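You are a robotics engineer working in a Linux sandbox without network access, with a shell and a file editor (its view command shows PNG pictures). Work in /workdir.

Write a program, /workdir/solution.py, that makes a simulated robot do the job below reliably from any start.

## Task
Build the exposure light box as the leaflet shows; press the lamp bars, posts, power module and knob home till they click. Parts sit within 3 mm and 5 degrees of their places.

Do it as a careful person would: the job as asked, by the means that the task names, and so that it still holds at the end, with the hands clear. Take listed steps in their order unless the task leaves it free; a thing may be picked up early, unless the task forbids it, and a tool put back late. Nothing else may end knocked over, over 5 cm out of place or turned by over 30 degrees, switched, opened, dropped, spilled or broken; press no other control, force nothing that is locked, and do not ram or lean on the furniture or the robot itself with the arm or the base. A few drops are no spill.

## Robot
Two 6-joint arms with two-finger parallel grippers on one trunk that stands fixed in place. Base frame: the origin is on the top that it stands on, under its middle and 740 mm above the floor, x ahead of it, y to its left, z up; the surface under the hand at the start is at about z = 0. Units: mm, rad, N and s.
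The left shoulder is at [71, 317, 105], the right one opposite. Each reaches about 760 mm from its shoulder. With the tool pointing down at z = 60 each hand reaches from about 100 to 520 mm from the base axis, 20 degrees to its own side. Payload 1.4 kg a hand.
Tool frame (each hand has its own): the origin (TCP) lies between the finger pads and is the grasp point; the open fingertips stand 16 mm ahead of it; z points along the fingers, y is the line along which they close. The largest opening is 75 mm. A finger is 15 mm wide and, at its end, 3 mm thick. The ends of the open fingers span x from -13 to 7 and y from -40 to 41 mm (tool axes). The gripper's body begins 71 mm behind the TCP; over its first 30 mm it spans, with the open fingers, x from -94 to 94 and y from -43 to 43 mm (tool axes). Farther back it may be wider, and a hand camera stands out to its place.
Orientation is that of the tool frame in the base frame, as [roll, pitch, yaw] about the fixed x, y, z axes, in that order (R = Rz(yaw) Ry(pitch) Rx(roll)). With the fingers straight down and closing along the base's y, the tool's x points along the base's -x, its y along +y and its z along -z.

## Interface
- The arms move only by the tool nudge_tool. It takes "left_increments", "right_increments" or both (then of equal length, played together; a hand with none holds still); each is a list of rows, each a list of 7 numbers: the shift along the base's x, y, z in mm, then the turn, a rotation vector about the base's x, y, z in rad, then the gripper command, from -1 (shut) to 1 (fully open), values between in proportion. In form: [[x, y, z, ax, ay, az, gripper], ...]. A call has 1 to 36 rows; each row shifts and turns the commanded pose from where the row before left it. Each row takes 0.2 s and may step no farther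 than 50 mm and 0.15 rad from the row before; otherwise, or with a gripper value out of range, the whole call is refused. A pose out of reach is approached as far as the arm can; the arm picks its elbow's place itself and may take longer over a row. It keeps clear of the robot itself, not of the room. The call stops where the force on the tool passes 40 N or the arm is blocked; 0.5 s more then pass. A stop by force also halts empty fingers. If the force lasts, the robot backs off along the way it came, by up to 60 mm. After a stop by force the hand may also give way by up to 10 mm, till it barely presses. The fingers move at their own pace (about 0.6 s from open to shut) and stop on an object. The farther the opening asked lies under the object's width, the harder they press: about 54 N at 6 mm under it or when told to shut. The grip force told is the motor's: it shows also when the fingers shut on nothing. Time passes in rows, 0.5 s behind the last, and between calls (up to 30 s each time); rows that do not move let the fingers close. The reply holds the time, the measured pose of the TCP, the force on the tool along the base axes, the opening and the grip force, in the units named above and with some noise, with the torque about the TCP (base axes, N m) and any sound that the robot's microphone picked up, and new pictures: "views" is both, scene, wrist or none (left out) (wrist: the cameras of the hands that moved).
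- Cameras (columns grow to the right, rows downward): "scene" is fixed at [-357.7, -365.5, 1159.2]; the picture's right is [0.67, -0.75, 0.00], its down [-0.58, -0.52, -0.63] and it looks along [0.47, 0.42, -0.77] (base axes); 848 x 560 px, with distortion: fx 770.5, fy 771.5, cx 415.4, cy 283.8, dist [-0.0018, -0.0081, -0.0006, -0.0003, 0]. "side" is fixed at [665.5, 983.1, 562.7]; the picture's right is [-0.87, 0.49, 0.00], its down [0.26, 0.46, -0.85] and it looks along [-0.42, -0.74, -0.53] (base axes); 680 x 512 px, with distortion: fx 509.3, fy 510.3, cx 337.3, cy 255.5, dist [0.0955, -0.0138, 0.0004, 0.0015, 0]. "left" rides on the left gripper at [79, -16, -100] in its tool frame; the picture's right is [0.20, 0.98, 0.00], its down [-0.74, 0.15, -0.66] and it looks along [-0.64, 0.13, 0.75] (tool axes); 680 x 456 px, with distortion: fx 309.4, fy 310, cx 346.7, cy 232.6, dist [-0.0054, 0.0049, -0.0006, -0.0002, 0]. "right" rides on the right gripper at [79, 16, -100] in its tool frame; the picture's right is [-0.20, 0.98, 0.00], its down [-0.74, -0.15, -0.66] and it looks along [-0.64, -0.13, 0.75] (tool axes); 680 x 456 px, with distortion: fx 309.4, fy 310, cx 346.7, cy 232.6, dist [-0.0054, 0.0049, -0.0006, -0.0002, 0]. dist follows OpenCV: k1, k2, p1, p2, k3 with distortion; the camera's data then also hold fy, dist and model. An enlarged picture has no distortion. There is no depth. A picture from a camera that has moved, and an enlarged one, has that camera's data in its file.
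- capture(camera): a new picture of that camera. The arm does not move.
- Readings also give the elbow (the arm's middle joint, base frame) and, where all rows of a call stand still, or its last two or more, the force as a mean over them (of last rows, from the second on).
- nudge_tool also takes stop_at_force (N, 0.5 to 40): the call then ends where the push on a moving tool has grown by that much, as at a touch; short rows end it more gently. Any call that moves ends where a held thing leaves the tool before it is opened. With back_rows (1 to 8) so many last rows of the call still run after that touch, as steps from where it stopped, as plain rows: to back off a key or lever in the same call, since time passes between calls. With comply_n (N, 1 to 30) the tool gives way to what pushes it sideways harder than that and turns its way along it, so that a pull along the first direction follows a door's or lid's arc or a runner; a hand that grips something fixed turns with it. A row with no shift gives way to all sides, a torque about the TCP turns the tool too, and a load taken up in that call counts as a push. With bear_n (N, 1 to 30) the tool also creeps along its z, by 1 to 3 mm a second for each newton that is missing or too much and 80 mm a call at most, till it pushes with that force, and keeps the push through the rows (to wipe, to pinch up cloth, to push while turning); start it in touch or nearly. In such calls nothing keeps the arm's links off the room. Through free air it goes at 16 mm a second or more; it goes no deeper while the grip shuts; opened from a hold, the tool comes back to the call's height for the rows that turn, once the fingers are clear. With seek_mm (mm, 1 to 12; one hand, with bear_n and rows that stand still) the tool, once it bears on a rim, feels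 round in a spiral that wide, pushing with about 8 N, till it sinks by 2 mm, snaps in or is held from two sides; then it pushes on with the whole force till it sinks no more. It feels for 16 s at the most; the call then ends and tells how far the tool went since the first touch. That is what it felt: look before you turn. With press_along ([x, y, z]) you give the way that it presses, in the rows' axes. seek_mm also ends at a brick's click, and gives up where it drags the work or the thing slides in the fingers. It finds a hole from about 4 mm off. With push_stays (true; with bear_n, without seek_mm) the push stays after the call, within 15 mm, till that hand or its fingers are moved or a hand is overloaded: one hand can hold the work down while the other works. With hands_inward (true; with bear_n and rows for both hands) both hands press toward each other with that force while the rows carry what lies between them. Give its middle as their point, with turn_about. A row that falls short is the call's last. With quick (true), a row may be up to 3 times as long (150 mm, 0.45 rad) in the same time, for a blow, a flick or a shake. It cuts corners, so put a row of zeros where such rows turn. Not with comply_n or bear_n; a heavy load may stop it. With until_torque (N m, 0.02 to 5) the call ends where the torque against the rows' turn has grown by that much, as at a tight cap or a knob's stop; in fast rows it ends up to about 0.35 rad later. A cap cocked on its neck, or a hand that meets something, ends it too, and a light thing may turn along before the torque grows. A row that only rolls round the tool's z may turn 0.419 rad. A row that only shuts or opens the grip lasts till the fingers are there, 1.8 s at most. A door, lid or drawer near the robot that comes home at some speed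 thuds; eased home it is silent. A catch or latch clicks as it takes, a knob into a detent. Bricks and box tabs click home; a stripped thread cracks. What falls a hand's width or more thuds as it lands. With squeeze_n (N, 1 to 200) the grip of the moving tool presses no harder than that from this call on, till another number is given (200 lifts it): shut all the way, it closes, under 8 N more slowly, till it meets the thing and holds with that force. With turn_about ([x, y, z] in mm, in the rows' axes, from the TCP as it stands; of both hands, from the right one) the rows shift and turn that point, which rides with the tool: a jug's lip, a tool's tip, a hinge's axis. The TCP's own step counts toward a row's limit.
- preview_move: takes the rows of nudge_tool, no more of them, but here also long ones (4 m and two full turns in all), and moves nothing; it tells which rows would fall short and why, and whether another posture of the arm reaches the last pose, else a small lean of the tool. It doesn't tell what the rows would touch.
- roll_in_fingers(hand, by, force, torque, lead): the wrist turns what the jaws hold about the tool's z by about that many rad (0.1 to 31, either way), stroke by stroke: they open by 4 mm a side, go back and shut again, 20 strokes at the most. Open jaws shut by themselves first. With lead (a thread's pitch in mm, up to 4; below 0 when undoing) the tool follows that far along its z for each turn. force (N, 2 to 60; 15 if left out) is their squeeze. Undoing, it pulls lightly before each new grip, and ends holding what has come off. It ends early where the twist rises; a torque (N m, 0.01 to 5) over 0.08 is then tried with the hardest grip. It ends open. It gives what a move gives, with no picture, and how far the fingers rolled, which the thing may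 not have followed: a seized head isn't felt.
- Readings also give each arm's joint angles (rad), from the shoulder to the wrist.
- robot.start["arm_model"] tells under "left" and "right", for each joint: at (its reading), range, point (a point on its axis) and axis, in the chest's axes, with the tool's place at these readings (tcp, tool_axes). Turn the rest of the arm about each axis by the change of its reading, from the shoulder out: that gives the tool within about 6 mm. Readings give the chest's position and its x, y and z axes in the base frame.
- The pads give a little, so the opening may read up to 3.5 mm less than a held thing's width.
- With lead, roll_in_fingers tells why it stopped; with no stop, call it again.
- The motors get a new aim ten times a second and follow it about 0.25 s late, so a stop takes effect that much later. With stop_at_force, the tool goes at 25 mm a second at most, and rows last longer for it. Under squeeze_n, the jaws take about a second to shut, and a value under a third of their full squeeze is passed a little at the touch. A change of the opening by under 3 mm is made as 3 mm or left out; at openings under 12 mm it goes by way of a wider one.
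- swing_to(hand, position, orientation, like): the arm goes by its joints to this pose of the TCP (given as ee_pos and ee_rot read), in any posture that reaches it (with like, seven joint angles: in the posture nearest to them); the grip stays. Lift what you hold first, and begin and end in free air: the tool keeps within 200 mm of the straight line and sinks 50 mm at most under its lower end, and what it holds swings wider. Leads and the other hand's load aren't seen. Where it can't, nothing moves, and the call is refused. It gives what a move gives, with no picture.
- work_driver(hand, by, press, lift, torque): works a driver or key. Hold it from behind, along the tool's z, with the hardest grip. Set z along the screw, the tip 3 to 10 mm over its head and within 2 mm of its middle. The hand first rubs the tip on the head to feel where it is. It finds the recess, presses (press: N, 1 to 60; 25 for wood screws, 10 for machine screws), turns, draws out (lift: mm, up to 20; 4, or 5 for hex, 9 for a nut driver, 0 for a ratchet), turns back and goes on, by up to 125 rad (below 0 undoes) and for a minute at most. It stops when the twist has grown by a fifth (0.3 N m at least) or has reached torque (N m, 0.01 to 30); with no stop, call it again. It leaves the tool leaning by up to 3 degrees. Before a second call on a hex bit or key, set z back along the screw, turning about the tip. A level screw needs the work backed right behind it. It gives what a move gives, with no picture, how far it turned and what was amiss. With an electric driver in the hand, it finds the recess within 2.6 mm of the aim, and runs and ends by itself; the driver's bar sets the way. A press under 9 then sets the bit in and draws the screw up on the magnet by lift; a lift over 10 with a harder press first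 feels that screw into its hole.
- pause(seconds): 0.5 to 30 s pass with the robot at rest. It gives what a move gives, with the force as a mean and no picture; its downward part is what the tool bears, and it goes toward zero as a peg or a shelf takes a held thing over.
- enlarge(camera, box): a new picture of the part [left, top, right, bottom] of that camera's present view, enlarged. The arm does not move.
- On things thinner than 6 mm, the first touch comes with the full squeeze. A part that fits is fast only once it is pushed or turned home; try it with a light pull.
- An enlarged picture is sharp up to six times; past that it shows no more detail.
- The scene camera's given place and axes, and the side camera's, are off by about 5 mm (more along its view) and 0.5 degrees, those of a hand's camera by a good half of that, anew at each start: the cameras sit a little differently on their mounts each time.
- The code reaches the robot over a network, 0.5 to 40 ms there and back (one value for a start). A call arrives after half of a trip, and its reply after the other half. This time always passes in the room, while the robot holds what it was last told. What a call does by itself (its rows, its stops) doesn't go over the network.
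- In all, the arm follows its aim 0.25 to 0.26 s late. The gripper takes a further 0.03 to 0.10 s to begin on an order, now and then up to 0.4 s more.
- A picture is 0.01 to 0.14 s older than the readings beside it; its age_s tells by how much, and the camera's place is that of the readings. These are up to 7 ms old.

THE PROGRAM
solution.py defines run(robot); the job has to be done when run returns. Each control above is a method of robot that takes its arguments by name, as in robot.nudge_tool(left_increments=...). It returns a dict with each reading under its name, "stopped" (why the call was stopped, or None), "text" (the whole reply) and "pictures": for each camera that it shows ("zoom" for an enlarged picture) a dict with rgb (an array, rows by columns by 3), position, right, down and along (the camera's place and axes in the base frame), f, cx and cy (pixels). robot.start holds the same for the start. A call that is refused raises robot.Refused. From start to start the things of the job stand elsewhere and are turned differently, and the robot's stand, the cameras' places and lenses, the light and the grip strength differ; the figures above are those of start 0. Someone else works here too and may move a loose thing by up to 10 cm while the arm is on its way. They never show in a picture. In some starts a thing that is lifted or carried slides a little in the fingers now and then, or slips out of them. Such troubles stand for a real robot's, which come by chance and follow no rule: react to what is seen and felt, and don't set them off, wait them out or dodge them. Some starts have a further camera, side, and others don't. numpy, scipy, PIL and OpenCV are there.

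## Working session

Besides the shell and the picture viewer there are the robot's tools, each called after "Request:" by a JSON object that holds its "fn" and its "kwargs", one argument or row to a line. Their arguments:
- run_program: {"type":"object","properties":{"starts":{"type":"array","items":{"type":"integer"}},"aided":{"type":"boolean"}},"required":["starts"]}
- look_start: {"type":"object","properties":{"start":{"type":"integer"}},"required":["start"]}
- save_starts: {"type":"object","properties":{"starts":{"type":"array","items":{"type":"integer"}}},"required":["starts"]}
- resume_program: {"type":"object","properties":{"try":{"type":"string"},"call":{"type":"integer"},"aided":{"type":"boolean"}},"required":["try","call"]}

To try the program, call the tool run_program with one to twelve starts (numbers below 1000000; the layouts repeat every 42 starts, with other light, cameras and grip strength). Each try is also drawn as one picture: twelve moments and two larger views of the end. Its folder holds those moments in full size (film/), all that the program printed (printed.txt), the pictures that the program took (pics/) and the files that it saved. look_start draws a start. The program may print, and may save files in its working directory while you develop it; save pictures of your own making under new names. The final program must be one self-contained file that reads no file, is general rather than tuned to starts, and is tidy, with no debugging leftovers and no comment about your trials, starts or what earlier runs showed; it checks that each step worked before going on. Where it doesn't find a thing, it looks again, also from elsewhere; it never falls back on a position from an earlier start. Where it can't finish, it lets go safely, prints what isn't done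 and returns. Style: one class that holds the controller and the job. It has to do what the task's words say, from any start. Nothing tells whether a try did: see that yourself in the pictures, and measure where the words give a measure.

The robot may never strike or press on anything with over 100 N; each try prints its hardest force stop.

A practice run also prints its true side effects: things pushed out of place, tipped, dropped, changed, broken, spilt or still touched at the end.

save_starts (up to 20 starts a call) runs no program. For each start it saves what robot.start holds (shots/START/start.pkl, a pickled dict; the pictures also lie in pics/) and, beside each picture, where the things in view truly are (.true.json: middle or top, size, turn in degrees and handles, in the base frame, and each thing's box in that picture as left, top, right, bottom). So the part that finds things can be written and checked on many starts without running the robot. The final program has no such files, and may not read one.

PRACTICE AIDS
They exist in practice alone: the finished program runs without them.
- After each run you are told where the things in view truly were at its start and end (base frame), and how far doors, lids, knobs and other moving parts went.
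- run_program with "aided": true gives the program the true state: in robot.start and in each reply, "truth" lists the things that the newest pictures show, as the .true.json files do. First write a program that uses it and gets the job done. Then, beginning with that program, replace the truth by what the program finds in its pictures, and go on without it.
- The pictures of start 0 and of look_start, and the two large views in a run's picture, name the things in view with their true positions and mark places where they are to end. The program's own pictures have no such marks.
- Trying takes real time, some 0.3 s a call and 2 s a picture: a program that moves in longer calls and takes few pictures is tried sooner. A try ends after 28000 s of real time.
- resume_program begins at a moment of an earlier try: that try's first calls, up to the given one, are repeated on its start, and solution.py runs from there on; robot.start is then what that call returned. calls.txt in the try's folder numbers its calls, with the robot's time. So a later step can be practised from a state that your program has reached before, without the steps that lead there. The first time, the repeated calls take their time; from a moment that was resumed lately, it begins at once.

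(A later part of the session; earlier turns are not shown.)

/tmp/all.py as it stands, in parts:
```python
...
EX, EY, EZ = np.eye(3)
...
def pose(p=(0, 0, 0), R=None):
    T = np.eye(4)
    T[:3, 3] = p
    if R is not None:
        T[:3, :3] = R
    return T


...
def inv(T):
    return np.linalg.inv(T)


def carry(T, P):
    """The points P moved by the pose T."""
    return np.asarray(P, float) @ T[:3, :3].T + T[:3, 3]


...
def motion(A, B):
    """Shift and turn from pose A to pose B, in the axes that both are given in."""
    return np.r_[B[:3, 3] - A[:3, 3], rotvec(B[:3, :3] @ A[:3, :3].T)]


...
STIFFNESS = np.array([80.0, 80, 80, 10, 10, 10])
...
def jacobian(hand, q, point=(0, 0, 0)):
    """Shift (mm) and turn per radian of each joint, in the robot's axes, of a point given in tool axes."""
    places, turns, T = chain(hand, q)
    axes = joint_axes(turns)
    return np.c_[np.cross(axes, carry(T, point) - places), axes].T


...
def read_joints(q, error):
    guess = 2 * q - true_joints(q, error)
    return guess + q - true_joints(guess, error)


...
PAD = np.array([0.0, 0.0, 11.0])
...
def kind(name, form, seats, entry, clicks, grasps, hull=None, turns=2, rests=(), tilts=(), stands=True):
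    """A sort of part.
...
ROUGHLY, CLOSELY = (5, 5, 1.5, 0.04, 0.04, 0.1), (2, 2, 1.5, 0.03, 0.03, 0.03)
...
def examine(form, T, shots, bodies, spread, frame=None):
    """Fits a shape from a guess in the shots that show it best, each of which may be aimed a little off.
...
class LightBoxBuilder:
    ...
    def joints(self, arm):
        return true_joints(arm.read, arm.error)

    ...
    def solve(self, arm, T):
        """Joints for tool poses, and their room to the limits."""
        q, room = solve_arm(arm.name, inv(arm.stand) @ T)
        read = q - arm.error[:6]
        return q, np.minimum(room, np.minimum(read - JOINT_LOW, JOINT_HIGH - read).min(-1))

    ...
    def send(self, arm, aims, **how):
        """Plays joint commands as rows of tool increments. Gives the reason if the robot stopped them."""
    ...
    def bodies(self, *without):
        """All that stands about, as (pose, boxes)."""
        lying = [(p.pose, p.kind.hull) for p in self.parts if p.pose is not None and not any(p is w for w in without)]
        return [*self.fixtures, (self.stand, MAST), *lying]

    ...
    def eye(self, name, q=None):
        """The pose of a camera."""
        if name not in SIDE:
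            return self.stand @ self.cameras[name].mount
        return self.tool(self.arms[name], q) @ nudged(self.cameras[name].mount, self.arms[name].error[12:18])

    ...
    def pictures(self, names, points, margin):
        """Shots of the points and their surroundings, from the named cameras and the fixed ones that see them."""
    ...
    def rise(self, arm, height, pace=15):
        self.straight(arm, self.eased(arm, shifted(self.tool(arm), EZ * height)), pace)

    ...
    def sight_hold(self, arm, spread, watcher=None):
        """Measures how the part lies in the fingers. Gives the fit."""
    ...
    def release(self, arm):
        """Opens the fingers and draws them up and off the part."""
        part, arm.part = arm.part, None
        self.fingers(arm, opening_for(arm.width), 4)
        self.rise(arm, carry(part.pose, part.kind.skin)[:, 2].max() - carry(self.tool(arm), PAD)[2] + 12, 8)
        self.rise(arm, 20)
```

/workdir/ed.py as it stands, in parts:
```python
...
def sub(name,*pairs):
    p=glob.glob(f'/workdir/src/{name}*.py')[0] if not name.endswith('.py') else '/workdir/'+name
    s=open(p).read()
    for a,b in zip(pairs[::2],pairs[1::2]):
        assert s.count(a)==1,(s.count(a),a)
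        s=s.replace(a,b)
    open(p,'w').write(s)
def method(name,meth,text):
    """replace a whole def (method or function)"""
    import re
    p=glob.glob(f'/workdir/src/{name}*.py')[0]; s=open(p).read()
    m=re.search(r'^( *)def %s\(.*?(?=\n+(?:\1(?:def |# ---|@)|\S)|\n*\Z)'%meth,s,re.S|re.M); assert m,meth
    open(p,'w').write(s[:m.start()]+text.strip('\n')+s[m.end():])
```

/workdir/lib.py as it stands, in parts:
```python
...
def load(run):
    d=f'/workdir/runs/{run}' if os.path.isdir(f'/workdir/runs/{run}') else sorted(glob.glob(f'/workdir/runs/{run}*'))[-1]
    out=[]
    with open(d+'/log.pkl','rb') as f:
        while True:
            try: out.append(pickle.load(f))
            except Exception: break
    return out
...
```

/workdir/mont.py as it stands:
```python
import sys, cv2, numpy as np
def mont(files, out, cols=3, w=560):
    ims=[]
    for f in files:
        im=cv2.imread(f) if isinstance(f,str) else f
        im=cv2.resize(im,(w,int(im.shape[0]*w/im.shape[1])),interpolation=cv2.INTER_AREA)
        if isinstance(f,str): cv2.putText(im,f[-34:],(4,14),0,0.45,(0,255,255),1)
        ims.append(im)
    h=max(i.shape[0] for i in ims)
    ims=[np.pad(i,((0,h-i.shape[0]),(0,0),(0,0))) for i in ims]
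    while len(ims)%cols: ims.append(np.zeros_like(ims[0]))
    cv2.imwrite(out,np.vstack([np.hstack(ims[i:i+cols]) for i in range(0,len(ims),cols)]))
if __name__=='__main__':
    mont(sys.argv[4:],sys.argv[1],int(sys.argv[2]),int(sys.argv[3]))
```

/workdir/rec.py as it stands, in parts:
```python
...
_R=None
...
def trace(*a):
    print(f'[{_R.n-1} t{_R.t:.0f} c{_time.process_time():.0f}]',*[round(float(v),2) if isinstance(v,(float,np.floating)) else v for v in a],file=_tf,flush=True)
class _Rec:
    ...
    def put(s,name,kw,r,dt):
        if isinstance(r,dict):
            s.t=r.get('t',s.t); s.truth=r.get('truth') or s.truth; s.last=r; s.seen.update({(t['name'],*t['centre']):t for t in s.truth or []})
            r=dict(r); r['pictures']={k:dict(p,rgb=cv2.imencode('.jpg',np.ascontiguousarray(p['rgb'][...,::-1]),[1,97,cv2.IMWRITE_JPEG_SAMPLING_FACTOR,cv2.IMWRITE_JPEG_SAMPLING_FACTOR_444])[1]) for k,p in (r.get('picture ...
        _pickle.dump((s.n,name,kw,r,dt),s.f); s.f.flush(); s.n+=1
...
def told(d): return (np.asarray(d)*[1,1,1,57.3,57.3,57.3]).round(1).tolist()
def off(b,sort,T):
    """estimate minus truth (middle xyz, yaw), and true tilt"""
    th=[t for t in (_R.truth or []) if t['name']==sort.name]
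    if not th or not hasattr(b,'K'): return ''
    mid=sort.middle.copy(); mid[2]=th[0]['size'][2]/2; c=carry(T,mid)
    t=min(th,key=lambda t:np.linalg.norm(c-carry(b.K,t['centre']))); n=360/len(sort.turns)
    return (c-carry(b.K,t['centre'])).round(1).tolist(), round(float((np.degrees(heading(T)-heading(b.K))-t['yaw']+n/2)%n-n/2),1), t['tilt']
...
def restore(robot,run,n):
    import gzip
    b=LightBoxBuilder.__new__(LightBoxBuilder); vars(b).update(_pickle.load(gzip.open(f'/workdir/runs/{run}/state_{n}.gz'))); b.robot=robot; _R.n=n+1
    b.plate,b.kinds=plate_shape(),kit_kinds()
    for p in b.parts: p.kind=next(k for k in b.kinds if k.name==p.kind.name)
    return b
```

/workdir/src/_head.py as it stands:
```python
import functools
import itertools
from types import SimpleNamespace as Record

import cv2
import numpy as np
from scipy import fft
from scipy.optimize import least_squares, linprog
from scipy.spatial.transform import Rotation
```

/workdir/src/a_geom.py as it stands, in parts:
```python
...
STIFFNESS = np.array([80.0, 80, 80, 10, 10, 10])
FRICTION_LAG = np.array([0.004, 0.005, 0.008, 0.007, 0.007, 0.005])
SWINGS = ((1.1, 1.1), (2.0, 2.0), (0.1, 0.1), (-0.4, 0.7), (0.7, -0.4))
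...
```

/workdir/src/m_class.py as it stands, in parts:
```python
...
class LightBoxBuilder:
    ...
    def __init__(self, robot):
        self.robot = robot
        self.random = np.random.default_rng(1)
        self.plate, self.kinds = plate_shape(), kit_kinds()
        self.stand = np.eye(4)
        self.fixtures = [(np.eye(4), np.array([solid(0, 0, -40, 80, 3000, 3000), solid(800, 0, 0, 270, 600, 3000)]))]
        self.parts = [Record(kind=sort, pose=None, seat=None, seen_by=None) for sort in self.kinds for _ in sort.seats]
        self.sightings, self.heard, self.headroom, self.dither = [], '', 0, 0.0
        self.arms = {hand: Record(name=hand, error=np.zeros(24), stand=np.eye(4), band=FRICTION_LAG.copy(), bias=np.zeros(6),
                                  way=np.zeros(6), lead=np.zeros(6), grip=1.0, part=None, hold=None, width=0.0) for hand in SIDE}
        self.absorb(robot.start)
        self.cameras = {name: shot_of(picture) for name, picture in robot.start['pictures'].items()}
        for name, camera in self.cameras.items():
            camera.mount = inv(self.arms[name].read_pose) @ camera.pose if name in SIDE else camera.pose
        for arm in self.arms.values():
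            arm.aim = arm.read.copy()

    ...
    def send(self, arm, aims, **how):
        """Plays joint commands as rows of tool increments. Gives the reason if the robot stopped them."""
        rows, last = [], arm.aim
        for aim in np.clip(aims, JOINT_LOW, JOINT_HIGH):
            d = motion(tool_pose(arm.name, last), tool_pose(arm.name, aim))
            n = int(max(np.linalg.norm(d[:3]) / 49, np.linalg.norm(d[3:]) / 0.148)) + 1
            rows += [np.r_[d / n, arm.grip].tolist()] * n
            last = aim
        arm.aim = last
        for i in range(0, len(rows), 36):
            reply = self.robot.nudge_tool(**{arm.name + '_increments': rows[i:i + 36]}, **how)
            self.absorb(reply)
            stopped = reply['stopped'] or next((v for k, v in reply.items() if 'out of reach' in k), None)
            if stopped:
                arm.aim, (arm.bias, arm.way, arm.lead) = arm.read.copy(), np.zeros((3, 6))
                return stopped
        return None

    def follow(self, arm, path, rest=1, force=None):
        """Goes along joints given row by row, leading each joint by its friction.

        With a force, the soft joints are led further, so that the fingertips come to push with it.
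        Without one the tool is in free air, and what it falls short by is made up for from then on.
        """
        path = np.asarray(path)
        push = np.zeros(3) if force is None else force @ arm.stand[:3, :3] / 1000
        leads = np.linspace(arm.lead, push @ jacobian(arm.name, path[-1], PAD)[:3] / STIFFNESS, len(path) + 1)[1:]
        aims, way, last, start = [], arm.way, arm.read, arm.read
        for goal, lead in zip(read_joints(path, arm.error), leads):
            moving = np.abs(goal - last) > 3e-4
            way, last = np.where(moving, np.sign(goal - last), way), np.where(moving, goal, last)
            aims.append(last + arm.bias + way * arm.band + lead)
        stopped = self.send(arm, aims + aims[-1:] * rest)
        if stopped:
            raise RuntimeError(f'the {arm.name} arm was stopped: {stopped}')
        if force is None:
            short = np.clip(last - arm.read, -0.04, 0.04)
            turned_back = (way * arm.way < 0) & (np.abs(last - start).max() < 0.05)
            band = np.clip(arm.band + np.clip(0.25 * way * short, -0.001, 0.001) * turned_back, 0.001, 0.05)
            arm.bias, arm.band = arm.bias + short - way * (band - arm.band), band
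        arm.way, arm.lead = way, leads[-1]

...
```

```bash
cd /workdir && cat rec.py e6.py e7.py ed.py mk.sh lib.py; cat runs/012_start3/trace.txt
```

```text
# ---- development recorder
import pickle as _pickle, time as _time, traceback as _tb
_R=None
np.set_printoptions(precision=2,suppress=True,linewidth=220)
_tf=open('trace.txt','w')
def trace(*a):
    print(f'[{_R.n-1} t{_R.t:.0f} c{_time.process_time():.0f}]',*[round(float(v),2) if isinstance(v,(float,np.floating)) else v for v in a],file=_tf,flush=True)
class _Rec:
    def __init__(s, robot):
        s.r=robot; s.start=robot.start; s.Refused=robot.Refused; s.n=0; s.t=0; s.truth=None; s.seen={}; s.f=open('log.pkl','wb'); s.put('start',{},robot.start,0)
    def put(s,name,kw,r,dt):
        if isinstance(r,dict):
            s.t=r.get('t',s.t); s.truth=r.get('truth') or s.truth; s.last=r; s.seen.update({(t['name'],*t['centre']):t for t in s.truth or []})
            r=dict(r); r['pictures']={k:dict(p,rgb=cv2.imencode('.jpg',np.ascontiguousarray(p['rgb'][...,::-1]),[1,97,cv2.IMWRITE_JPEG_SAMPLING_FACTOR,cv2.IMWRITE_JPEG_SAMPLING_FACTOR_444])[1]) for k,p in (r.get('pictures') or {}).items()}
        _pickle.dump((s.n,name,kw,r,dt),s.f); s.f.flush(); s.n+=1
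    def __getattr__(s,name):
        def call(**kw):
            t=_time.time(); r=getattr(s.r,name)(**kw); s.put(name,kw,r,_time.time()-t); return r
        return call
_run=run
def run(robot):
    global _R
    _R=_Rec(robot); _run(_R)

def told(d): return (np.asarray(d)*[1,1,1,57.3,57.3,57.3]).round(1).tolist()
def off(b,sort,T):
    """estimate minus truth (middle xyz, yaw), and true tilt"""
    th=[t for t in (_R.truth or []) if t['name']==sort.name]
    if not th or not hasattr(b,'K'): return ''
    mid=sort.middle.copy(); mid[2]=th[0]['size'][2]/2; c=carry(T,mid)
    t=min(th,key=lambda t:np.linalg.norm(c-carry(b.K,t['centre']))); n=360/len(sort.turns)
    return (c-carry(b.K,t['centre'])).round(1).tolist(), round(float((np.degrees(heading(T)-heading(b.K))-t['yaw']+n/2)%n-n/2),1), t['tilt']
def tie_truth(b):
    A=[];B=[]
    for t in _R.seen.values():
        c=carry(b.arms['left'].stand,t['centre']); P=[carry(p.pose,p.kind.middle) for p in b.parts if p.kind.name==t['name'] and p.pose is not None]
        p=min(P,key=lambda p:np.linalg.norm(p-c)) if P else c+99
        if np.linalg.norm(p-c)<26: A.append(t['centre'][0]+1j*t['centre'][1]); B.append(p[0]+1j*p[1])
    if len(A)>3:
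        A,B=np.array(A),np.array(B); w=np.ones(len(A))
        for _ in range(8):
            a,c=np.average(A,weights=w),np.average(B,weights=w); y=np.angle((w*(B-c)*(A-a).conj()).sum()); o=c-a*np.exp(1j*y); w=1/(1+abs(A*np.exp(1j*y)+o-B)**2)
        b.K=flat(o.real,o.imag,0,y)
def checkpoint(b):
    d={k:v for k,v in vars(b).items() if k!='robot'}
    d['cameras']={k:Record(**{a:v for a,v in vars(c).items() if a not in('image','gx','gy')}) for k,c in b.cameras.items()}
    import gzip
    _pickle.dump(d,gzip.open(f'state_{_R.n-1}.gz','wb',1)); trace('CHECKPOINT')
def restore(robot,run,n):
    import gzip
    b=LightBoxBuilder.__new__(LightBoxBuilder); vars(b).update(_pickle.load(gzip.open(f'/workdir/runs/{run}/state_{n}.gz'))); b.robot=robot; _R.n=n+1
    b.plate,b.kinds=plate_shape(),kit_kinds()
    for p in b.parts: p.kind=next(k for k in b.kinds if k.name==p.kind.name)
    return b


def run(robot):
    b=LightBoxBuilder(robot); b.survey(); tie_truth(b); checkpoint(b)
    for p in b.parts: trace(p.kind.name,off(b,p.kind,p.pose))
    sort=b.kinds[0]; seat=sort.seats[1]
    m=b.plan(sort,seat); b.inspect(m.arm,m.take.part,m.take.pose@m.grasp); m=b.plan(sort,seat); arm=m.arm
    b.take(m); m=b.plan(sort,seat,arm)
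    b.come_over(arm,m.put.pose@inv(arm.hold),25)
    for k in range(4):
        b.settle(arm,shifted(m.put.pose,EZ*4)@inv(arm.hold),0.3); trace('settled',told(motion(arm.part.pose,shifted(m.put.pose,EZ*4))))
        b.sight_hold(arm,(1,0.7,1,.015,.02,.015))
    b.move=m; checkpoint(b)


def run(robot):
    b=restore(robot,'012_start3',119); arm=b.arms['left']; b.rise(arm,30); a0=arm.aim.copy(); k=np.array([1,1,1,1e3,1e3,1e3])
    f=lambda v:' '.join(f'{x:5.1f}' for x in v)
    base=np.array([1,1,1,-1,1,1])*np.array([10,10,10,15,15,15])*1e-3
    for g,prof in ((2,[1,1,0]),(2,[1,1,.5,0]),(2,[1,1,.75,.5,.25,0]),(3,[1,1,0]),(3,[1,1,.66,.33,0]),(3,[1,1,.5,.2,.05,0]),(2,[1,-.8,.6,-.45,.3,-.2,.1,0])):
        E=[];way=base*g
        for i in range(8):
            a=a0+b.random.normal(size=6)*0.002
            b.send(arm,[a-way*p for p in prof]+[a]*2)
            E.append(np.r_[(arm.read-a)*1e3,motion(tool_pose('left',a),arm.read_pose)[:3]])
        trace(g,prof,'\n   mean',f(np.mean(E,0)),'sd',f(np.std(E,0)))
import glob
def sub(name,*pairs):
    p=glob.glob(f'/workdir/src/{name}*.py')[0] if not name.endswith('.py') else '/workdir/'+name
    s=open(p).read()
    for a,b in zip(pairs[::2],pairs[1::2]):
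        assert s.count(a)==1,(s.count(a),a)
        s=s.replace(a,b)
    open(p,'w').write(s)
def method(name,meth,text):
    """replace a whole def (method or function)"""
    import re
    p=glob.glob(f'/workdir/src/{name}*.py')[0]; s=open(p).read()
    m=re.search(r'^( *)def %s\(.*?(?=\n+(?:\1(?:def |# ---|@)|\S)|\n*\Z)'%meth,s,re.S|re.M); assert m,meth
    open(p,'w').write(s[:m.start()]+text.strip('\n')+s[m.end():])
#!/bin/bash
# mk.sh main.py  -> dev build with recorder
cd /workdir; cat src/_head.py src/[a-y]*.py $1 rec.py > solution.py; python3 -m py_compile solution.py
import glob
_src=''.join(open(f).read() for f in ['/workdir/src/_head.py']+sorted(glob.glob('/workdir/src/[a-y]*.py')))
open('/tmp/all.py','w').write(_src); exec(compile(_src,'/tmp/all.py','exec'))
np.set_printoptions(precision=2,suppress=True,linewidth=170)
import pickle, json, os
def load(run):
    d=f'/workdir/runs/{run}' if os.path.isdir(f'/workdir/runs/{run}') else sorted(glob.glob(f'/workdir/runs/{run}*'))[-1]
    out=[]
    with open(d+'/log.pkl','rb') as f:
        while True:
            try: out.append(pickle.load(f))
            except Exception: break
    return out
def dec(p):
    return dict(p,rgb=np.ascontiguousarray(cv2.imdecode(p['rgb'],1)[...,::-1])) if p['rgb'].ndim<3 else p
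def overlay(shot, items, scale=2, crop=None):
    im=np.clip(shot.image[...,::-1],0,255).astype(np.uint8).copy()
    im[shot.hidden>0]=(im[shot.hidden>0]*0.75+np.array([50,0,0])).astype(np.uint8)
    im=cv2.resize(im,None,fx=scale,fy=scale,interpolation=cv2.INTER_CUBIC)
    for k,(form,idx,T) in enumerate(items):
        if len(idx)<2: continue
        uv,n=drawn(shot,form,idx,T); t,_,q,_=match_edges(shot,form,idx,T,1.7)
        for p,tt,qq in zip(uv,t,q):
            c=(0,255,0) if qq>0.15 and np.linalg.norm(p-tt)<1.2 else (0,0,255)
            cv2.circle(im,tuple(int(round(v)) for v in ((p+.5)*scale-.5)*8),8,c,-1,cv2.LINE_AA,3)
    if crop is not None: im=im[int(crop[1]*scale):int(crop[3]*scale),int(crop[0]*scale):int(crop[2]*scale)]
    return im
def readT(r,h): return pose(r[h+'_ee_pos'],Rotation.from_euler('xyz',r[h+'_ee_rot']).as_matrix())
from mont import mont
def bundle(builder, p0, items, iters=4, reach=3, fixed=(), quiet=False):
    """items: list of [shot, T_cam_obj, bodies(in object frame)]"""
    p=dict(p0); names=[k for k in p if k not in fixed]
    for it in range(iters):
        form=builder(**p); dforms=[builder(**{**p,k:p[k]+1e-4}) for k in names]
        H=np.eye(len(names))*1e-2; g=np.zeros(len(names))
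        for item in items:
            shot,T,bodies=item; shot.pose=inv(T); idx=showing(shot,form,np.eye(4),bodies)
            if len(idx)<10: continue
            x,_,s=fit_edges([(shot,form,idx,lambda x:nudged(T,x))],[10]*3+[.02]*3,(reach,reach)); T=item[1]=nudged(T,x)
            t,n,q,room=match_edges(shot,form,idx,T,reach)
            f=lambda F,TT:((project(shot,carry(TT,F.points[idx]))-t)*n).sum(1)
            r=f(form,T); w=q*room/(1+(r/(reach/2))**2)**2
            A=np.stack([(f(F,T)-r)/1e-4 for F in dforms],1); B=np.stack([(f(form,nudged(T,d))-r)/1e-4 for d in np.eye(6)*1e-4],1)
            A=A-B@np.linalg.solve(B.T@(B*w[:,None])+1e-6*np.eye(6),B.T@(A*w[:,None]))
            H+=A.T@(A*w[:,None]); g+=A.T@(w*r)
        d=-np.linalg.solve(H,g); sd=np.sqrt(np.diag(inv(H)))
        for k,dd in zip(names,d): p[k]+=dd
    if not quiet: print({k:f'{p[k]:.2f}+-{s:.2f}' for k,s in zip(names,sd)})
    return p
def true_kit(things):
    P=np.array([t['centre'][:2] for t in things if t['name']=='corner post']); Wl=np.array([t['centre'][:2] for t in things if 'wall' in t['name']])
    a,b=np.array([394.5,-94]),np.array([-289.5,-160]); d=P.mean(0)-Wl.mean(0)
    yaw=np.arctan2(d[1],d[0])-np.arctan2(*(a-b)[::-1]); o=(P.mean(0)+Wl.mean(0))/2-rot(EZ*yaw)[:2,:2]@((a+b)/2)
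    return flat(*o,0,yaw)
def shots(s):
    return pickle.load(open(f'/workdir/shots/{s}/start.pkl','rb')), json.load(open(f'/workdir/shots/{s}/pics/000_scene.true.json'))['things']
def trace(*a): print(*[round(float(v),2) if isinstance(v,(float,np.floating)) else v for v in a])
def builder(start):
    return LightBoxBuilder(Record(start=start))
def fat(d):
    s=Record(**d); s.image=cv2.imdecode(d['image'],-1).astype(np.float32)/200; s.hidden=cv2.imdecode(d['hidden'],-1)
    s.doubt=0.6 if s.name in SIDE else 1.5
    s.gx=cv2.Sobel(s.image,cv2.CV_32F,1,0,scale=0.125); s.gy=cv2.Sobel(s.image,cv2.CV_32F,0,1,scale=0.125); return s
def survey(s,run='011'):
    S=pickle.load(open(f'/workdir/runs/{run}_start{s}/survey.pkl','rb')); return S,[fat(d) for d in S['shots']]
def all_things(s):
    out={}
    for f in glob.glob(f'/workdir/shots/{s}/pics/*.true.json'):
        for t in json.load(open(f))['things']: out[(t['name'],*t['centre'])]=t
    return list(out.values())
def truth_pose(t,sort,K):
    R=rot(EZ*(np.radians(t['yaw'])+heading(K)))@(rot(EX*np.pi/2) if 45<t['tilt']<135 else np.eye(3))
    mid=sort.middle.copy(); mid[2]=t['size'][2]/2
    T=pose(carry(K,t['centre'])-R@mid,R)
    return laid(sort,T) if 2<t['tilt']<45 else T
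def sym_gap(k,A,B):
    d=carry(B,k.middle)-carry(A,k.middle); a=min((motion(A@t,B)[3:] for t in k.turns),key=np.linalg.norm); return np.r_[d,np.degrees(a)].round(1)
def crop_overlay(shot,form,T,bodies=(),size=480,pad=12,dots=True):
    C=inv(shot.pose)@T; uv=project(shot,carry(C,form.points)); c=(uv.min(0)+uv.max(0))/2; h=np.ptp(uv,axis=0).max()/2+pad
    h=min(h,340); k=size/(2*h)
    M=np.array([[k,0,-(c[0]-h)*k],[0,k,-(c[1]-h)*k]])
    src=np.clip((np.clip(shot.image[...,::-1],0,255)/255)**0.75*255,0,255).astype(np.uint8)
    im=cv2.warpAffine(src,M,(size,size),flags=cv2.INTER_CUBIC)
    idx=showing(shot,form,T,bodies)
    if len(idx)>1 and dots:
        p,n=drawn(shot,form,idx,C); sl=max(1.2,0.4*fineness(shot,T[:3,3])); t,q,_=match_edges(shot,form,idx,C,sl+.5)
        for a,tt,qq in zip(p,t,q):
            cv2.circle(im,tuple(int(round(v)) for v in (M@np.r_[a,1])*8),8,(0,255,0) if qq>0.12 and abs(tt)<sl else (0,0,255),-1,cv2.LINE_AA,3)
    return im
def grid(ims,cols,out='m1.png'):
    ims=list(ims); ims+=[ims[0]*0]*(-len(ims)%cols); cv2.imwrite('/workdir/'+out,np.vstack([np.hstack(ims[i:i+cols]) for i in range(0,len(ims),cols)]))
def surveyed(s,run='011'):
    S,sh=survey(s,run); st,_=shots(s); b=builder(st); b.stand=S['stand']
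    for k,a in S['arms'].items(): vars(b.arms[k]).update(a)
    b.fixtures=[(np.eye(4), np.array([box])) for box in (TABLE, MAT, BACK_WALL, PLATE)] + [LEAFLET]
    return b,sh
def ideal(s):
    st,_=shots(s); th=all_things(s); b=builder(st); b.stand=K=inv(true_kit(th)); kinds={k.name:k for k in b.kinds}
    for a in b.arms.values(): a.stand=K; a.read=parked(a.name)
    b.fixtures=[(np.eye(4), np.array([box])) for box in (TABLE, MAT, BACK_WALL, PLATE)] + [LEAFLET]
    for (f,boxes,m),at in zip(kit_racks(b.kinds),((-289.5,-160,9),(394.5,-94,9))): b.fixtures.append((pose(at),boxes))
    for t in th: next(p for p in b.parts if p.kind.name==t['name'] and p.pose is None).pose=truth_pose(t,kinds[t['name']],K)
    return b
[5 t11 c2] sight left 0.99 [  6.09  -2.84 -12.4   -2.59  -0.31  -1.26] [ 0.18 -0.07 -0.5   1.43 -0.33 -1.54]
[5 t11 c2]   refit rms 0.04
[7 t19 c2] sight left 0.98 [-4.71  2.2   4.6  -0.42  1.28  0.23] [-0.68  0.19  0.19  1.44  0.88  1.29]
[7 t19 c2]   refit rms 0.11
[9 t22 c2] sight left 0.98 [ 2.58  4.74  0.15  0.25 -0.29  0.27] [ 0.39 -0.21 -0.39  1.45  0.23  1.58]
[9 t22 c2]   refit rms 0.51
[11 t25 c3] sight left 0.93 [ 0.13  3.36  3.65  0.47 -0.28  0.16] [ 0.75 -0.09  0.38  1.03 -0.69  1.72]
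[11 t25 c3]   refit rms 0.66
[13 t30 c3] sight left 0.98 [-1.8  -0.47 -0.37 -0.   -0.13  0.23] [-0.59 -0.58  0.31  0.86  0.38 -1.77]
[13 t30 c3]   refit rms 0.69
[15 t34 c3] sight left 0.99 [-2.74  0.89 -0.04  0.24 -0.11  0.22] [ 0.77 -0.11  0.23  0.91 -0.85 -1.53]
[15 t34 c3]   refit rms 0.86
[17 t39 c3] sight left 0.98 [-0.89  0.78  0.17  0.05  0.11 -0.05] [-0.01 -0.16  0.29  1.34  0.39  0.06]
[17 t39 c3]   refit rms 0.85
[19 t43 c4] sight left 0.91 [ 0.21 -0.96 -0.45 -0.11 -0.16  0.15] [-0.84 -0.59  0.93  0.28  0.86 -1.65]
[19 t43 c4]   refit rms 0.81
[19 t43 c4] left [-0.   -0.91 -0.02 -2.99  0.83 -0.93] [-0.    0.04  0.01  0.36  0.48  0.14] [ 0.28 -2.63 -2.55] [-0.1  -0.07 -0.08] [-22.11   0.58   0.91] [ 0.16  0.3  -0.27] band [4. 5. 8. 7. 7. 5.]
[22 t52 c4] sight right 0.95 [ 13.01   6.38 -11.02  -0.93  -1.03  -1.38] [ 0.7   0.28 -0.88  1.43  0.8   0.55]
[22 t52 c4]   refit rms 0.02
[24 t55 c5] sight right 0.97 [-6.77 -4.6   6.49 -0.41  0.63  0.05] [ 0.9  -0.14 -0.12  0.44  0.61  1.62]
[24 t55 c5]   refit rms 0.28
[26 t62 c5] sight right 1.0 [-1.49 10.23  3.19  0.21  0.53 -0.15] [ 0.99  0.09 -0.84  1.27 -0.27 -1.54]
[26 t62 c5]   refit rms 0.4
[28 t65 c5] sight right 0.98 [-3.45  0.74  3.06  0.07  0.17 -0.03] [ 0.92  0.34 -0.15  0.45  0.   -1.32]
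[28 t65 c5]   refit rms 0.46
[30 t69 c5] sight right 0.95 [ 0.03  0.15  1.25 -0.09  0.06  0.02] [ 1.25  0.15 -0.05  0.59 -0.06  0.55]
[30 t69 c5]   refit rms 0.52
[32 t71 c6] sight right 0.98 [ 0.51  2.73 -0.68 -0.01  0.21 -0.08] [ 1.01  0.33 -0.51  0.87  0.49  0.73]
[32 t71 c6]   refit rms 0.85
[34 t76 c6] sight right 0.95 [-0.16  0.91  0.07  0.22 -0.1   0.09] [ 1.29 -0.09  0.15  0.57 -0.79 -0.89]
[34 t76 c6]   refit rms 0.85
[36 t81 c6] sight right 0.94 [ 0.59 -2.66 -5.18 -0.29 -0.24  0.09] [ 0.4  -0.51  0.44  1.34  0.67  0.7 ]
[36 t81 c6]   refit rms 0.85
[36 t81 c6] right [-0.    0.12  0.23 -0.52  1.62 -1.35] [-0.    0.03  0.04  0.21  0.11  0.19] [1.84 4.18 1.23] [-0.18  0.4   0.25] [-7.45 -2.08  0.9 ] [-0.24 -0.72 -0.26] band [4. 5. 8. 7. 7. 5.]
[38 t85 c6] scene 0.99 [ 0.69  0.98  8.38 -0.06 -0.22 -0.02]
[39 t85 c6] side 0.94 [-4.47 11.16  2.48  0.09  0.09 -0.04]
[45 t85 c7] scan left 0.14 0.51 1.0
[47 t90 c7] scan left 0.09 0.36 1.0
[49 t96 c8] scan right 0.06 0.27 1.0
[52 t105 c9] scan left 0.05 0.2 1.0
[55 t114 c9] scan right 0.04 0.15 1.0
[58 t126 c10] scan left 0.02 0.12 1.0
[58 t126 c12] found pressure lid 0.88 0.75 580.9 [254.79  25.2    9.57] [-0.  0.  1.]
[58 t126 c14] found glass top 0.71 0.71 1286.53 [-290.18    8.38    9.32] [-0. -0.  1.]
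[58 t126 c16] found timer knob 0.92 0.99 112.42 [ 177.5  -324.38    0.05] [-0.02 -0.    1.  ]
[58 t126 c19] found power module 0.92 1.0 597.98 [-164.8  -318.9     0.11] [-0.    0.01  1.  ]
[58 t126 c23] found lamp bar 0.9 0.92 482.64 [ 278.8  -257.63    7.87] [-0.08  0.04  1.  ]
[58 t126 c23] found lamp bar 0.93 0.86 326.67 [ 249.93 -121.45    9.93] [-0.    0.02  1.  ]
[58 t126 c23] found lamp bar 0.92 0.74 306.75 [ 497.88 -188.23    1.16] [0.   0.01 1.  ]
[58 t126 c23] found lamp bar 0.78 0.8 359.93 [ 354.29 -164.67   10.21] [-0. -0.  1.]
[58 t126 c25] rack 0.79 0.86 [-290.32 -160.66    9.14]
[58 t126 c26] rack 0.75 0.91 [394.82 -95.96   7.85]
[58 t126 c26] CHECKPOINT
[58 t126 c26] lamp bar ([-0.4, -1.3, 1.2], -0.2, 0)
[58 t126 c26] lamp bar ([-0.3, -0.6, 1.2], 0.1, 0)
[58 t126 c26] lamp bar ([0.1, 0.7, 0.9], -0.1, 0)
[58 t126 c26] lamp bar ([0.5, -0.1, 1.8], 0.5, 6)
[58 t126 c26] power module ([0.5, 0.7, 0.1], 0.0, 0)
[58 t126 c26] timer knob ([0.3, 1.3, 0.0], 3.2, 0)
[58 t126 c26] corner post ([0.3, -0.6, -1.5], 0.1, 0)
[58 t126 c26] corner post ([0.5, 0.2, -1.6], 0.1, 0)
[58 t126 c26] corner post ([-0.4, 0.0, -1.7], 0.1, 0)
[58 t126 c26] corner post ([-0.3, -0.2, -1.7], 0.1, 0)
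[58 t126 c26] long wall ([-0.4, -0.2, -0.4], -0.2, 0)
[58 t126 c26] long wall ([-0.3, -0.3, -0.4], -0.2, 0)
[58 t126 c26] short wall ([0.3, 0.0, -0.3], -0.2, 0)
[58 t126 c26] short wall ([0.5, -0.1, -0.4], -0.2, 0)
[58 t126 c26] glass top ([-0.2, 0.3, 0.3], -0.1, 0)
[58 t126 c26] pressure lid ([-0.6, 0.4, 0.6], -0.1, 0)
[58 t126 c27] plan lamp bar 2.13 [('left', [279.0, -258.0, 8.0], 5, np.float64(16.0), [0, 0, 0]), ('left', [0.0, 18.0, 33.0], 0, np.float64(4.3), np.float64(0.0))]
[58 t126 c27] travel: no clear way for the left arm
[63 t157 c27] inspect lamp bar [187, -3, -3, 0] 0.87 0.85 [('left', 246, 0.79, [0.1, 0.8]), ('scene', 157, 0.99, [-0.8, 0.2]), ('side', 149, 0.86, [-1.4, 0.4])] moved [0.6, 0.5, 0.3, 0.2, -0.5, -0.2] true ([1.0, 0.4, 2.1], 0.4, 6)
[63 t157 c28] plan lamp bar 2.13 [('left', [279.0, -257.0, 8.0], 5, np.float64(16.2), [0, 0, 0]), ('left', [0.0, 18.0, 33.0], 0, np.float64(4.3), np.float64(0.0))]
[71 t168 c28] at grasp [2.3, -2.7, 1.0, 0.6, 0.5, 0.0]
[78 t174 c28] hold 15.1 0.89 0.86 [('left', 173, 0.95, [-0.1, 0.2]), ('side', 135, 0.82, [-1.0, 0.7]), ('scene', 123, 0.9, [-0.5, 0.6])] [([0.0, 0.0, 0.0], np.float64(1.6)), ([0.0, 0.0, 0.0], np.float64(0.9)), ([0.0, 0.0, 0.0], np.float64(1.6))] moved [-2.0, 1.9, -0.7, -0.2, 1.8, 0.3] sd [0.5, 0.5, 0.5, 0.3, 0.1, 0.1] true ([0.6, 0.5, 1.6], -0.3, 5)
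[78 t174 c29] plan lamp bar 0.63 [('left', [0.0, 18.0, 33.0], 2, np.float64(4.9), np.float64(0.0))]
[85 t184 c29] settled [-0.0, -0.6, 0.2, -0.1, 0.3, 0.1]
[89 t185 c29] hold 15.1 0.93 0.9 [('scene', 210, 0.93, [-0.0, -0.0]), ('left', 172, 0.97, [-0.1, 0.0]), ('side', 161, 0.88, [-0.3, -0.0])] [([-0.0, 0.0, 0.0], np.float64(0.18)), ([-0.5, -0.0, -0.0], np.float64(0.17)), ([-0.0, -0.0, -0.0], np.float64(0.28))] moved [0.7, 0.1, 0.1, -0.1, -0.2, -0.1] sd [0.1, 0.1, 0.1, 0.2, 0.1, 0.1] true ([-0.3, 0.3, 1.0], -0.3, 1)
[95 t191 c29] settled [0.6, 2.2, 0.0, 0.4, -0.1, -0.2]
[99 t192 c30] hold 15.1 0.9 0.91 [('scene', 210, 0.9, [-0.0, 0.0]), ('left', 174, 0.96, [-0.1, 0.0]), ('side', 161, 0.85, [-0.3, -0.1])] [([0.0, 0.2, -0.0], np.float64(0.18)), ([-0.2, 0.1, 0.2], np.float64(0.17)), ([-0.1, -0.0, 0.0], np.float64(0.28))] moved [-0.2, -0.1, -0.3, 0.1, -0.1, -0.0] sd [0.1, 0.1, 0.1, 0.3, 0.1, 0.1] true ([0.5, 0.2, 1.5], 0.1, 0)
[105 t198 c30] settled [-0.2, 0.1, 0.3, 0.1, -0.1, -0.0]
[109 t198 c30] hold 15.1 0.92 0.91 [('scene', 207, 0.92, [-0.1, -0.0]), ('left', 172, 0.96, [-0.1, 0.0]), ('side', 160, 0.87, [-0.3, -0.1])] [([-0.0, 0.1, 0.0], np.float64(0.18)), ([0.4, -0.2, 0.1], np.float64(0.17)), ([-0.0, -0.0, -0.0], np.float64(0.28))] moved [-0.7, 0.2, 0.2, 0.0, 0.0, 0.1] sd [0.1, 0.1, 0.1, 0.2, 0.1, 0.1] true ([-0.3, 0.7, 0.9], 0.0, 0)
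[115 t204 c30] settled [0.6, -0.1, 0.0, 0.1, -0.0, -0.0]
[119 t205 c30] hold 15.1 0.93 0.91 [('scene', 210, 0.92, [-0.0, 0.0]), ('left', 174, 0.97, [-0.1, 0.1]), ('side', 162, 0.9, [-0.2, -0.1])] [([0.0, 0.2, -0.0], np.float64(0.18)), ([-0.5, 0.1, 0.1], np.float64(0.17)), ([-0.1, -0.0, 0.0], np.float64(0.28))] moved [0.9, -0.2, -0.1, 0.1, 0.0, -0.1] sd [0.1, 0.1, 0.1, 0.2, 0.1, 0.1] true ([0.4, 0.4, 0.9], -0.2, 0)
[119 t205 c30] CHECKPOINT
```

View /workdir/start0/pics/000_scene.png

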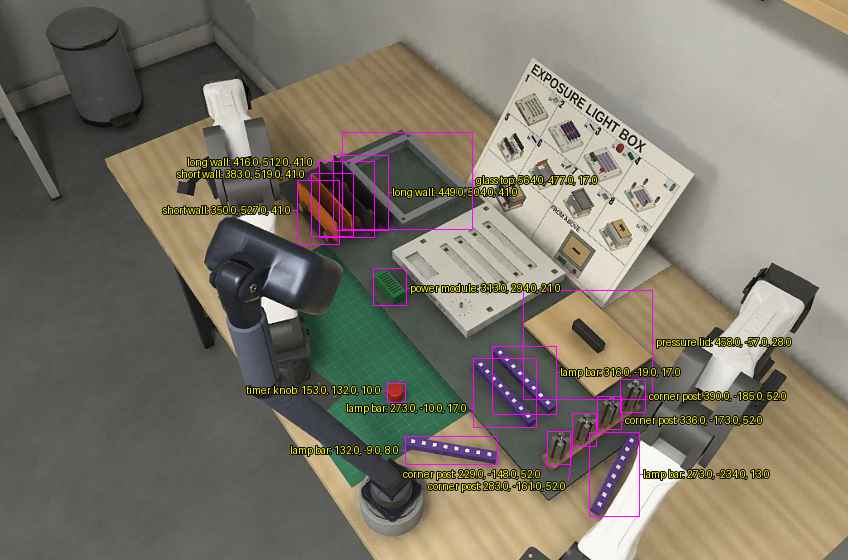

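```bash
cd /workdir && ls runs runs/012_start3 runs/012_start3/pics | tail -120 | tr '\n' ' '; python3 -c "
from lib import *
L=load('012_start3'); r=L[115][3]; print(r['text']); print(r.keys()); print(L[119][3].get('truth')[:2])"; df -h /workdir | tail -1
```

```text
014_start3 015_start3  runs/012_start3: calls.txt film film.png log.pkl pics printed.txt solution.py state_119.gz state_58.gz trace.txt  runs/012_start3/pics: 000_left.json 000_left.png 000_right.json 000_right.png 000_scene.json 000_scene.png 000_side.json 000_side.png 004_scene.json 004_scene.png 006_left.json 006_left.png 009_left.json 009_left.png 011_zoom.json 011_zoom.png 014_zoom.json 014_zoom.png 017_zoom.json 017_zoom.png 019_left.json 019_left.png 022_zoom.json 022_zoom.png 024_left.json 024_left.png 028_right.json 028_right.png 031_right.json 031_right.png 034_zoom.json 034_zoom.png 036_zoom.json 036_zoom.png 039_zoom.json 039_zoom.png 041_zoom.json 041_zoom.png 044_zoom.json 044_zoom.png 047_zoom.json 047_zoom.png 049_zoom.json 049_zoom.png 050_zoom.json 050_zoom.png 051_zoom.json 051_zoom.png 052_zoom.json 052_zoom.png 053_zoom.json 053_zoom.png 054_zoom.json 054_zoom.png 055_zoom.json 055_zoom.png 056_zoom.json 056_zoom.png 059_left.json 059_left.png 062_left.json 062_left.png 066_right.json 066_right.png 070_left.json 070_left.png 074_right.json 074_right.png 078_zoom.json 078_zoom.png 079_zoom.json 079_zoom.png 080_zoom.json 080_zoom.png 095_zoom.json 095_zoom.png 096_zoom.json 096_zoom.png 097_zoom.json 097_zoom.png 107_zoom.json 107_zoom.png 108_zoom.json 108_zoom.png 109_zoom.json 109_zoom.png 118_zoom.json 118_zoom.png 119_zoom.json 119_zoom.png 120_zoom.json 120_zoom.png 129_zoom.json 129_zoom.png 130_zoom.json 130_zoom.png 131_zoom.json 131_zoom.png 139_zoom.json 139_zoom.png 140_zoom.json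 140_zoom.png 141_zoom.json 141_zoom.png t: 204.2
left_ee_pos: [437.8, 314.9, 60.7]
left_ee_rot: [-3.11, 0.016, 1.644]
left_ft_force: [-0.8, -0.4, 0.0]
left_ft_torque: [-0.01, 0.03, -0.01]
left_opening: 15.1
left_finger_force: 59.8
left_joint angles: [0.066, 0.471, 0.0, 1.494, 1.206, 1.552, -1.431]
left_elbow: [200.0, 291.0, 339.8]
right_ee_pos: [164.9, -516.2, 306.4]
right_ee_rot: [-3.14, 0.71, 1.998]
right_ft_force: [1.4, 0.8, -1.1]
right_ft_torque: [-0.01, 0.02, -0.02]
right_opening: 11.2
right_finger_force: 0.1
right_joint angles: [-1.107, -0.361, 0.0, 1.457, 1.337, 1.595, 0.028]
right_elbow: [26.9, -234.0, 352.0]
left joints allow a turn about the tool's z of: [0.524, -3.665]
chest position: [-0.1, 0.2, 104.9]
chest axes: [[1.0, 0.0, 0.0], [0.0, 1.0, 0.0], [0.0, 0.0, 1.0]]
dict_keys(['stopped', 'text', 't', 'left_ee_pos', 'left_ee_rot', 'left_ft_force', 'left_ft_torque', 'left_opening', 'left_finger_force', 'left_joint angles', 'left_elbow', 'right_ee_pos', 'right_ee_rot', 'right_ft_force', 'right_ft_torque', 'right_opening', 'right_finger_force', 'right_joint angles', 'right_elbow', "left joints allow a turn about the tool's z of", 'chest position', 'chest axes', 'truth', 'pictures'])
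[{'name': 'short wall', 'centre': [184.0, 587.0, 41.0], 'size': [150.0, 4.0, 59.0], 'yaw': -85.0, 'tilt': 0, 'foot_top_z': [11.0, 70.0]}, {'name': 'short wall', 'centre': [218.0, 590.0, 41.0], 'size': [150.0, 4.0, 59.0], 'yaw': -85.0, 'tilt': 0, 'foot_top_z': [11.0, 70.0]}]
/dev/vda        252G  2.5G   79G   3% /
```

```bash
cd /workdir && cat > /tmp/p.py <<'EOF'
from ed import *
sub('a_geom',"FRICTION_LAG = np.array([0.004, 0.005, 0.008, 0.007, 0.007, 0.005])",
"""# For each joint: how far it trails its command, the run-up for a small step, and how its stops scatter.
FRICTION_LAG = np.array([2.3, 3.5, 1.5, 1.5, 1, 2]) / 1000
RUN_UP = np.array([14, 14, 14, 22, 22, 22]) / 1000
SCATTER = np.array([0.9, 1.2, 1.2, 2, 2, 2]) / 1000""")
sub('m_class',"band=FRICTION_LAG.copy(), bias=np.zeros(6),","lag=np.zeros(6), bias=np.zeros(6),")
method('m_class','follow','''
    def follow(self, arm, path, rest=1, force=None):
        """Goes along joints given row by row, leading each joint by its friction.

        With a force, the soft joints are led further, so that the fingertips come to push with it.
        Without one the tool is in free air, and what it falls short by is made up for from then on.
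        """
        path = np.asarray(path)
        push = np.zeros(3) if force is None else force @ arm.stand[:3, :3] / 1000
        leads = np.linspace(arm.lead, push @ jacobian(arm.name, path[-1], PAD)[:3] / STIFFNESS, len(path) + 1)[1:]
        aims, way, last = [], arm.way, arm.read
        for goal, lead in zip(read_joints(path, arm.error), leads):
            moving = np.abs(goal - last) > 3e-4
            way, last = np.where(moving, np.sign(goal - last), way), np.where(moving, goal, last)
            aims.append(last + arm.bias + way * FRICTION_LAG + lead)
        self.send(arm, aims + aims[-1:] * rest)
        if force is None:
            arm.bias = arm.bias + np.clip(last - arm.read, -0.04, 0.04)
        arm.way, arm.lead = way, leads[-1]
''')
sub('m_class','''                return stopped
        return None
''','''                raise RuntimeError(f'the {arm.name} arm was stopped: {stopped}')
''',' Gives the reason if the robot stopped them.','')
method('m_class','settle','''
    def settle(self, arm, T, within, point=PAD, radius=25, height=0, fresh=True):
        """Poises the tool so that a turn of the shoulder alone would lower it by a height onto the pose T.

        What counts is the place of a point in tool axes, and the turn about it at a radius. The joints stick and
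        then jump, so each step is taken with a run-up, and after a fresh start by as few of them as will do.
        """
        goal = read_joints(self.solve(arm, T)[0], arm.error)
        J = jacobian(arm.name, goal, point)
        goal[1] += height / J[2, 1]
        way, lean = np.sign(20 - J[2]), max(15, 0.3 * radius)
        J[:2] -= np.outer(J[:2, 1] / J[2, 1], J[2])
        J *= np.array([1, 1, 0.15, lean, lean, radius])[:, None]
        choices = np.array(list(itertools.product((1, 0), repeat=6))[:-1])
        if fresh:
            arm.lag = arm.bias + way * FRICTION_LAG
        for _ in range(8):
            miss = J @ (goal - arm.read)
            trace('  settle', miss, np.linalg.norm(miss))
            if np.linalg.norm(miss) < within and not fresh:
                return True
            steps = np.linalg.pinv(J * choices[:, None]) @ miss
            left = ((miss - steps @ J.T) ** 2).sum(1) + choices @ ((J * SCATTER) ** 2).sum(0)
            k = 0 if fresh else left.argmin()
            used, target = choices[k], arm.read + steps[k]
            aim = np.where(used, target + arm.lag, arm.aim)
            self.send(arm, [aim - used * way * RUN_UP * share for share in (1, 1, 0.5, 0, 0)])
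            trace('     ', used, (arm.read - target) * 1000)
            arm.lag = arm.lag + used * np.clip(target - arm.read, -0.02, 0.02) * (0.8 if fresh else 0.5)
            arm.way, fresh = np.where(used, way, arm.way), False
            arm.bias = arm.aim - arm.read - arm.way * FRICTION_LAG
        return False
''')
EOF
python3 - < /tmp/p.py
cat > e8.py <<'EOF'


def run(robot):
    b=restore(robot,'012_start3',119); arm=b.arms['left']; m=b.move; part=arm.part; b.rise(arm,10)
    for k in range(5):
        ok=b.settle(arm,m.put.pose@inv(arm.hold),0.35,arm.hold[:3,3],75,6,k==0)
        b.sight_hold(arm,(1,0.7,1,.015,.02,.015))
    q=b.joints(arm); J=jacobian(arm.name,q,arm.hold[:3,3]); dq=np.eye(6)[1]/-J[2,1]
    b.follow(arm,[q+dq*h for h in np.linspace(0,10,7)[1:]],force=np.zeros(3))
    trace('down',told(motion(m.put.seat,part.pose)),arm.force)
    q=b.joints(arm)
    for F in (2,4,7,10,13,16,19,22,25,28,31,15,3,0):
        try: b.follow(arm,[q]*3,rest=2,force=-EZ*F)
        except RuntimeError as e: trace(e); break
        trace(F,told(motion(m.put.seat,part.pose)),arm.force,_R.last['left_ft_torque'],(arm.aim-arm.read)*1000,[(k,v) for k,v in _R.last.items() if 'sound' in k or 'heard' in k or 'click' in str(v)[:200]])
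    b.sight_hold(arm,(1,0.7,1,.015,.02,.015)); trace(told(motion(m.put.seat,part.pose)))
    b.release(arm)
    trace([l for l in b.heard.split('\n') if 'click' in l or 'sound' in l])
    f=examine(part.kind.form,part.pose,b.pictures(['left'],carry(part.pose,part.kind.skin),35),b.bodies(part),CLOSELY); trace(told(motion(m.put.seat,f.pose)),f.share,off(b,part.kind,f.pose))
EOF
./mk.sh e8.py
```

```text
(no output)
```

Request:
{"fn": "resume_program", "kwargs": {
  "try": "012_start3",
  "call": 119,
  "aided": true
}}

```text
start 3: the program ran to its end; ended at 294 s after 80 calls; force stops 0; side effects: none; picture: runs/016_start3/film.png
truly, at the start (base frame, mm): short wall middle [184.0, 587.0, 41.0], turned -85.0 degrees; short wall middle [218.0, 590.0, 41.0], turned -85.0 degrees; long wall middle [252.0, 592.0, 41.0], turned -85.0 degrees; long wall middle [286.0, 595.0, 41.0], turned -85.0 degrees; glass top middle [403.0, 605.0, 17.0], turned -85.0 degrees; pressure lid middle [466.0, 63.0, 28.0], turned -85.0 degrees; lamp bar middle [186.0, 16.0, 14.0], turned -142.0 degrees; lamp bar middle [287.0, -52.0, 17.0], turned -169.0 degrees; lamp bar middle [319.0, 56.0, 17.0], turned -85.0 degrees; lamp bar middle [275.0, -197.0, 8.0], turned -33.0 degrees; corner post middle [276.0, -93.0, 52.0], turned -85.0 degrees; corner post middle [330.0, -88.0, 52.0], turned -85.0 degrees; corner post middle [385.0, -84.0, 52.0], turned -85.0 degrees; corner post middle [440.0, -79.0, 52.0], turned -85.0 degrees; power module middle [87.0, 453.0, 12.0], turned 19.0 degrees; timer knob middle [110.0, 111.0, 10.0], turned -24.0 degrees
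truly, at the end (base frame, mm): short wall middle [184.0, 587.0, 41.0], turned -85.0 degrees; short wall middle [218.0, 590.0, 41.0], turned -85.0 degrees; long wall middle [252.0, 592.0, 41.0], turned -85.0 degrees; long wall middle [286.0, 595.0, 41.0], turned -85.0 degrees; glass top middle [403.0, 605.0, 17.0], turned -85.0 degrees; pressure lid middle [466.0, 63.0, 28.0], turned -85.0 degrees; lamp bar middle [437.0, 317.0, 36.0], turned -85.0 degrees; lamp bar middle [287.0, -52.0, 17.0], turned -169.0 degrees; lamp bar middle [319.0, 56.0, 17.0], turned -85.0 degrees; lamp bar middle [275.0, -197.0, 8.0], turned -33.0 degrees; corner post middle [276.0, -93.0, 52.0], turned -85.0 degrees; corner post middle [330.0, -88.0, 52.0], turned -85.0 degrees; corner post middle [385.0, -84.0, 52.0], turned -85.0 degrees; corner post middle [440.0, -79.0, 52.0], turned -85.0 degrees; power module middle [87.0, 453.0, 12.0], turned 19.0 degrees; timer knob middle [110.0, 111.0, 10.0], turned -24.0 degrees
```

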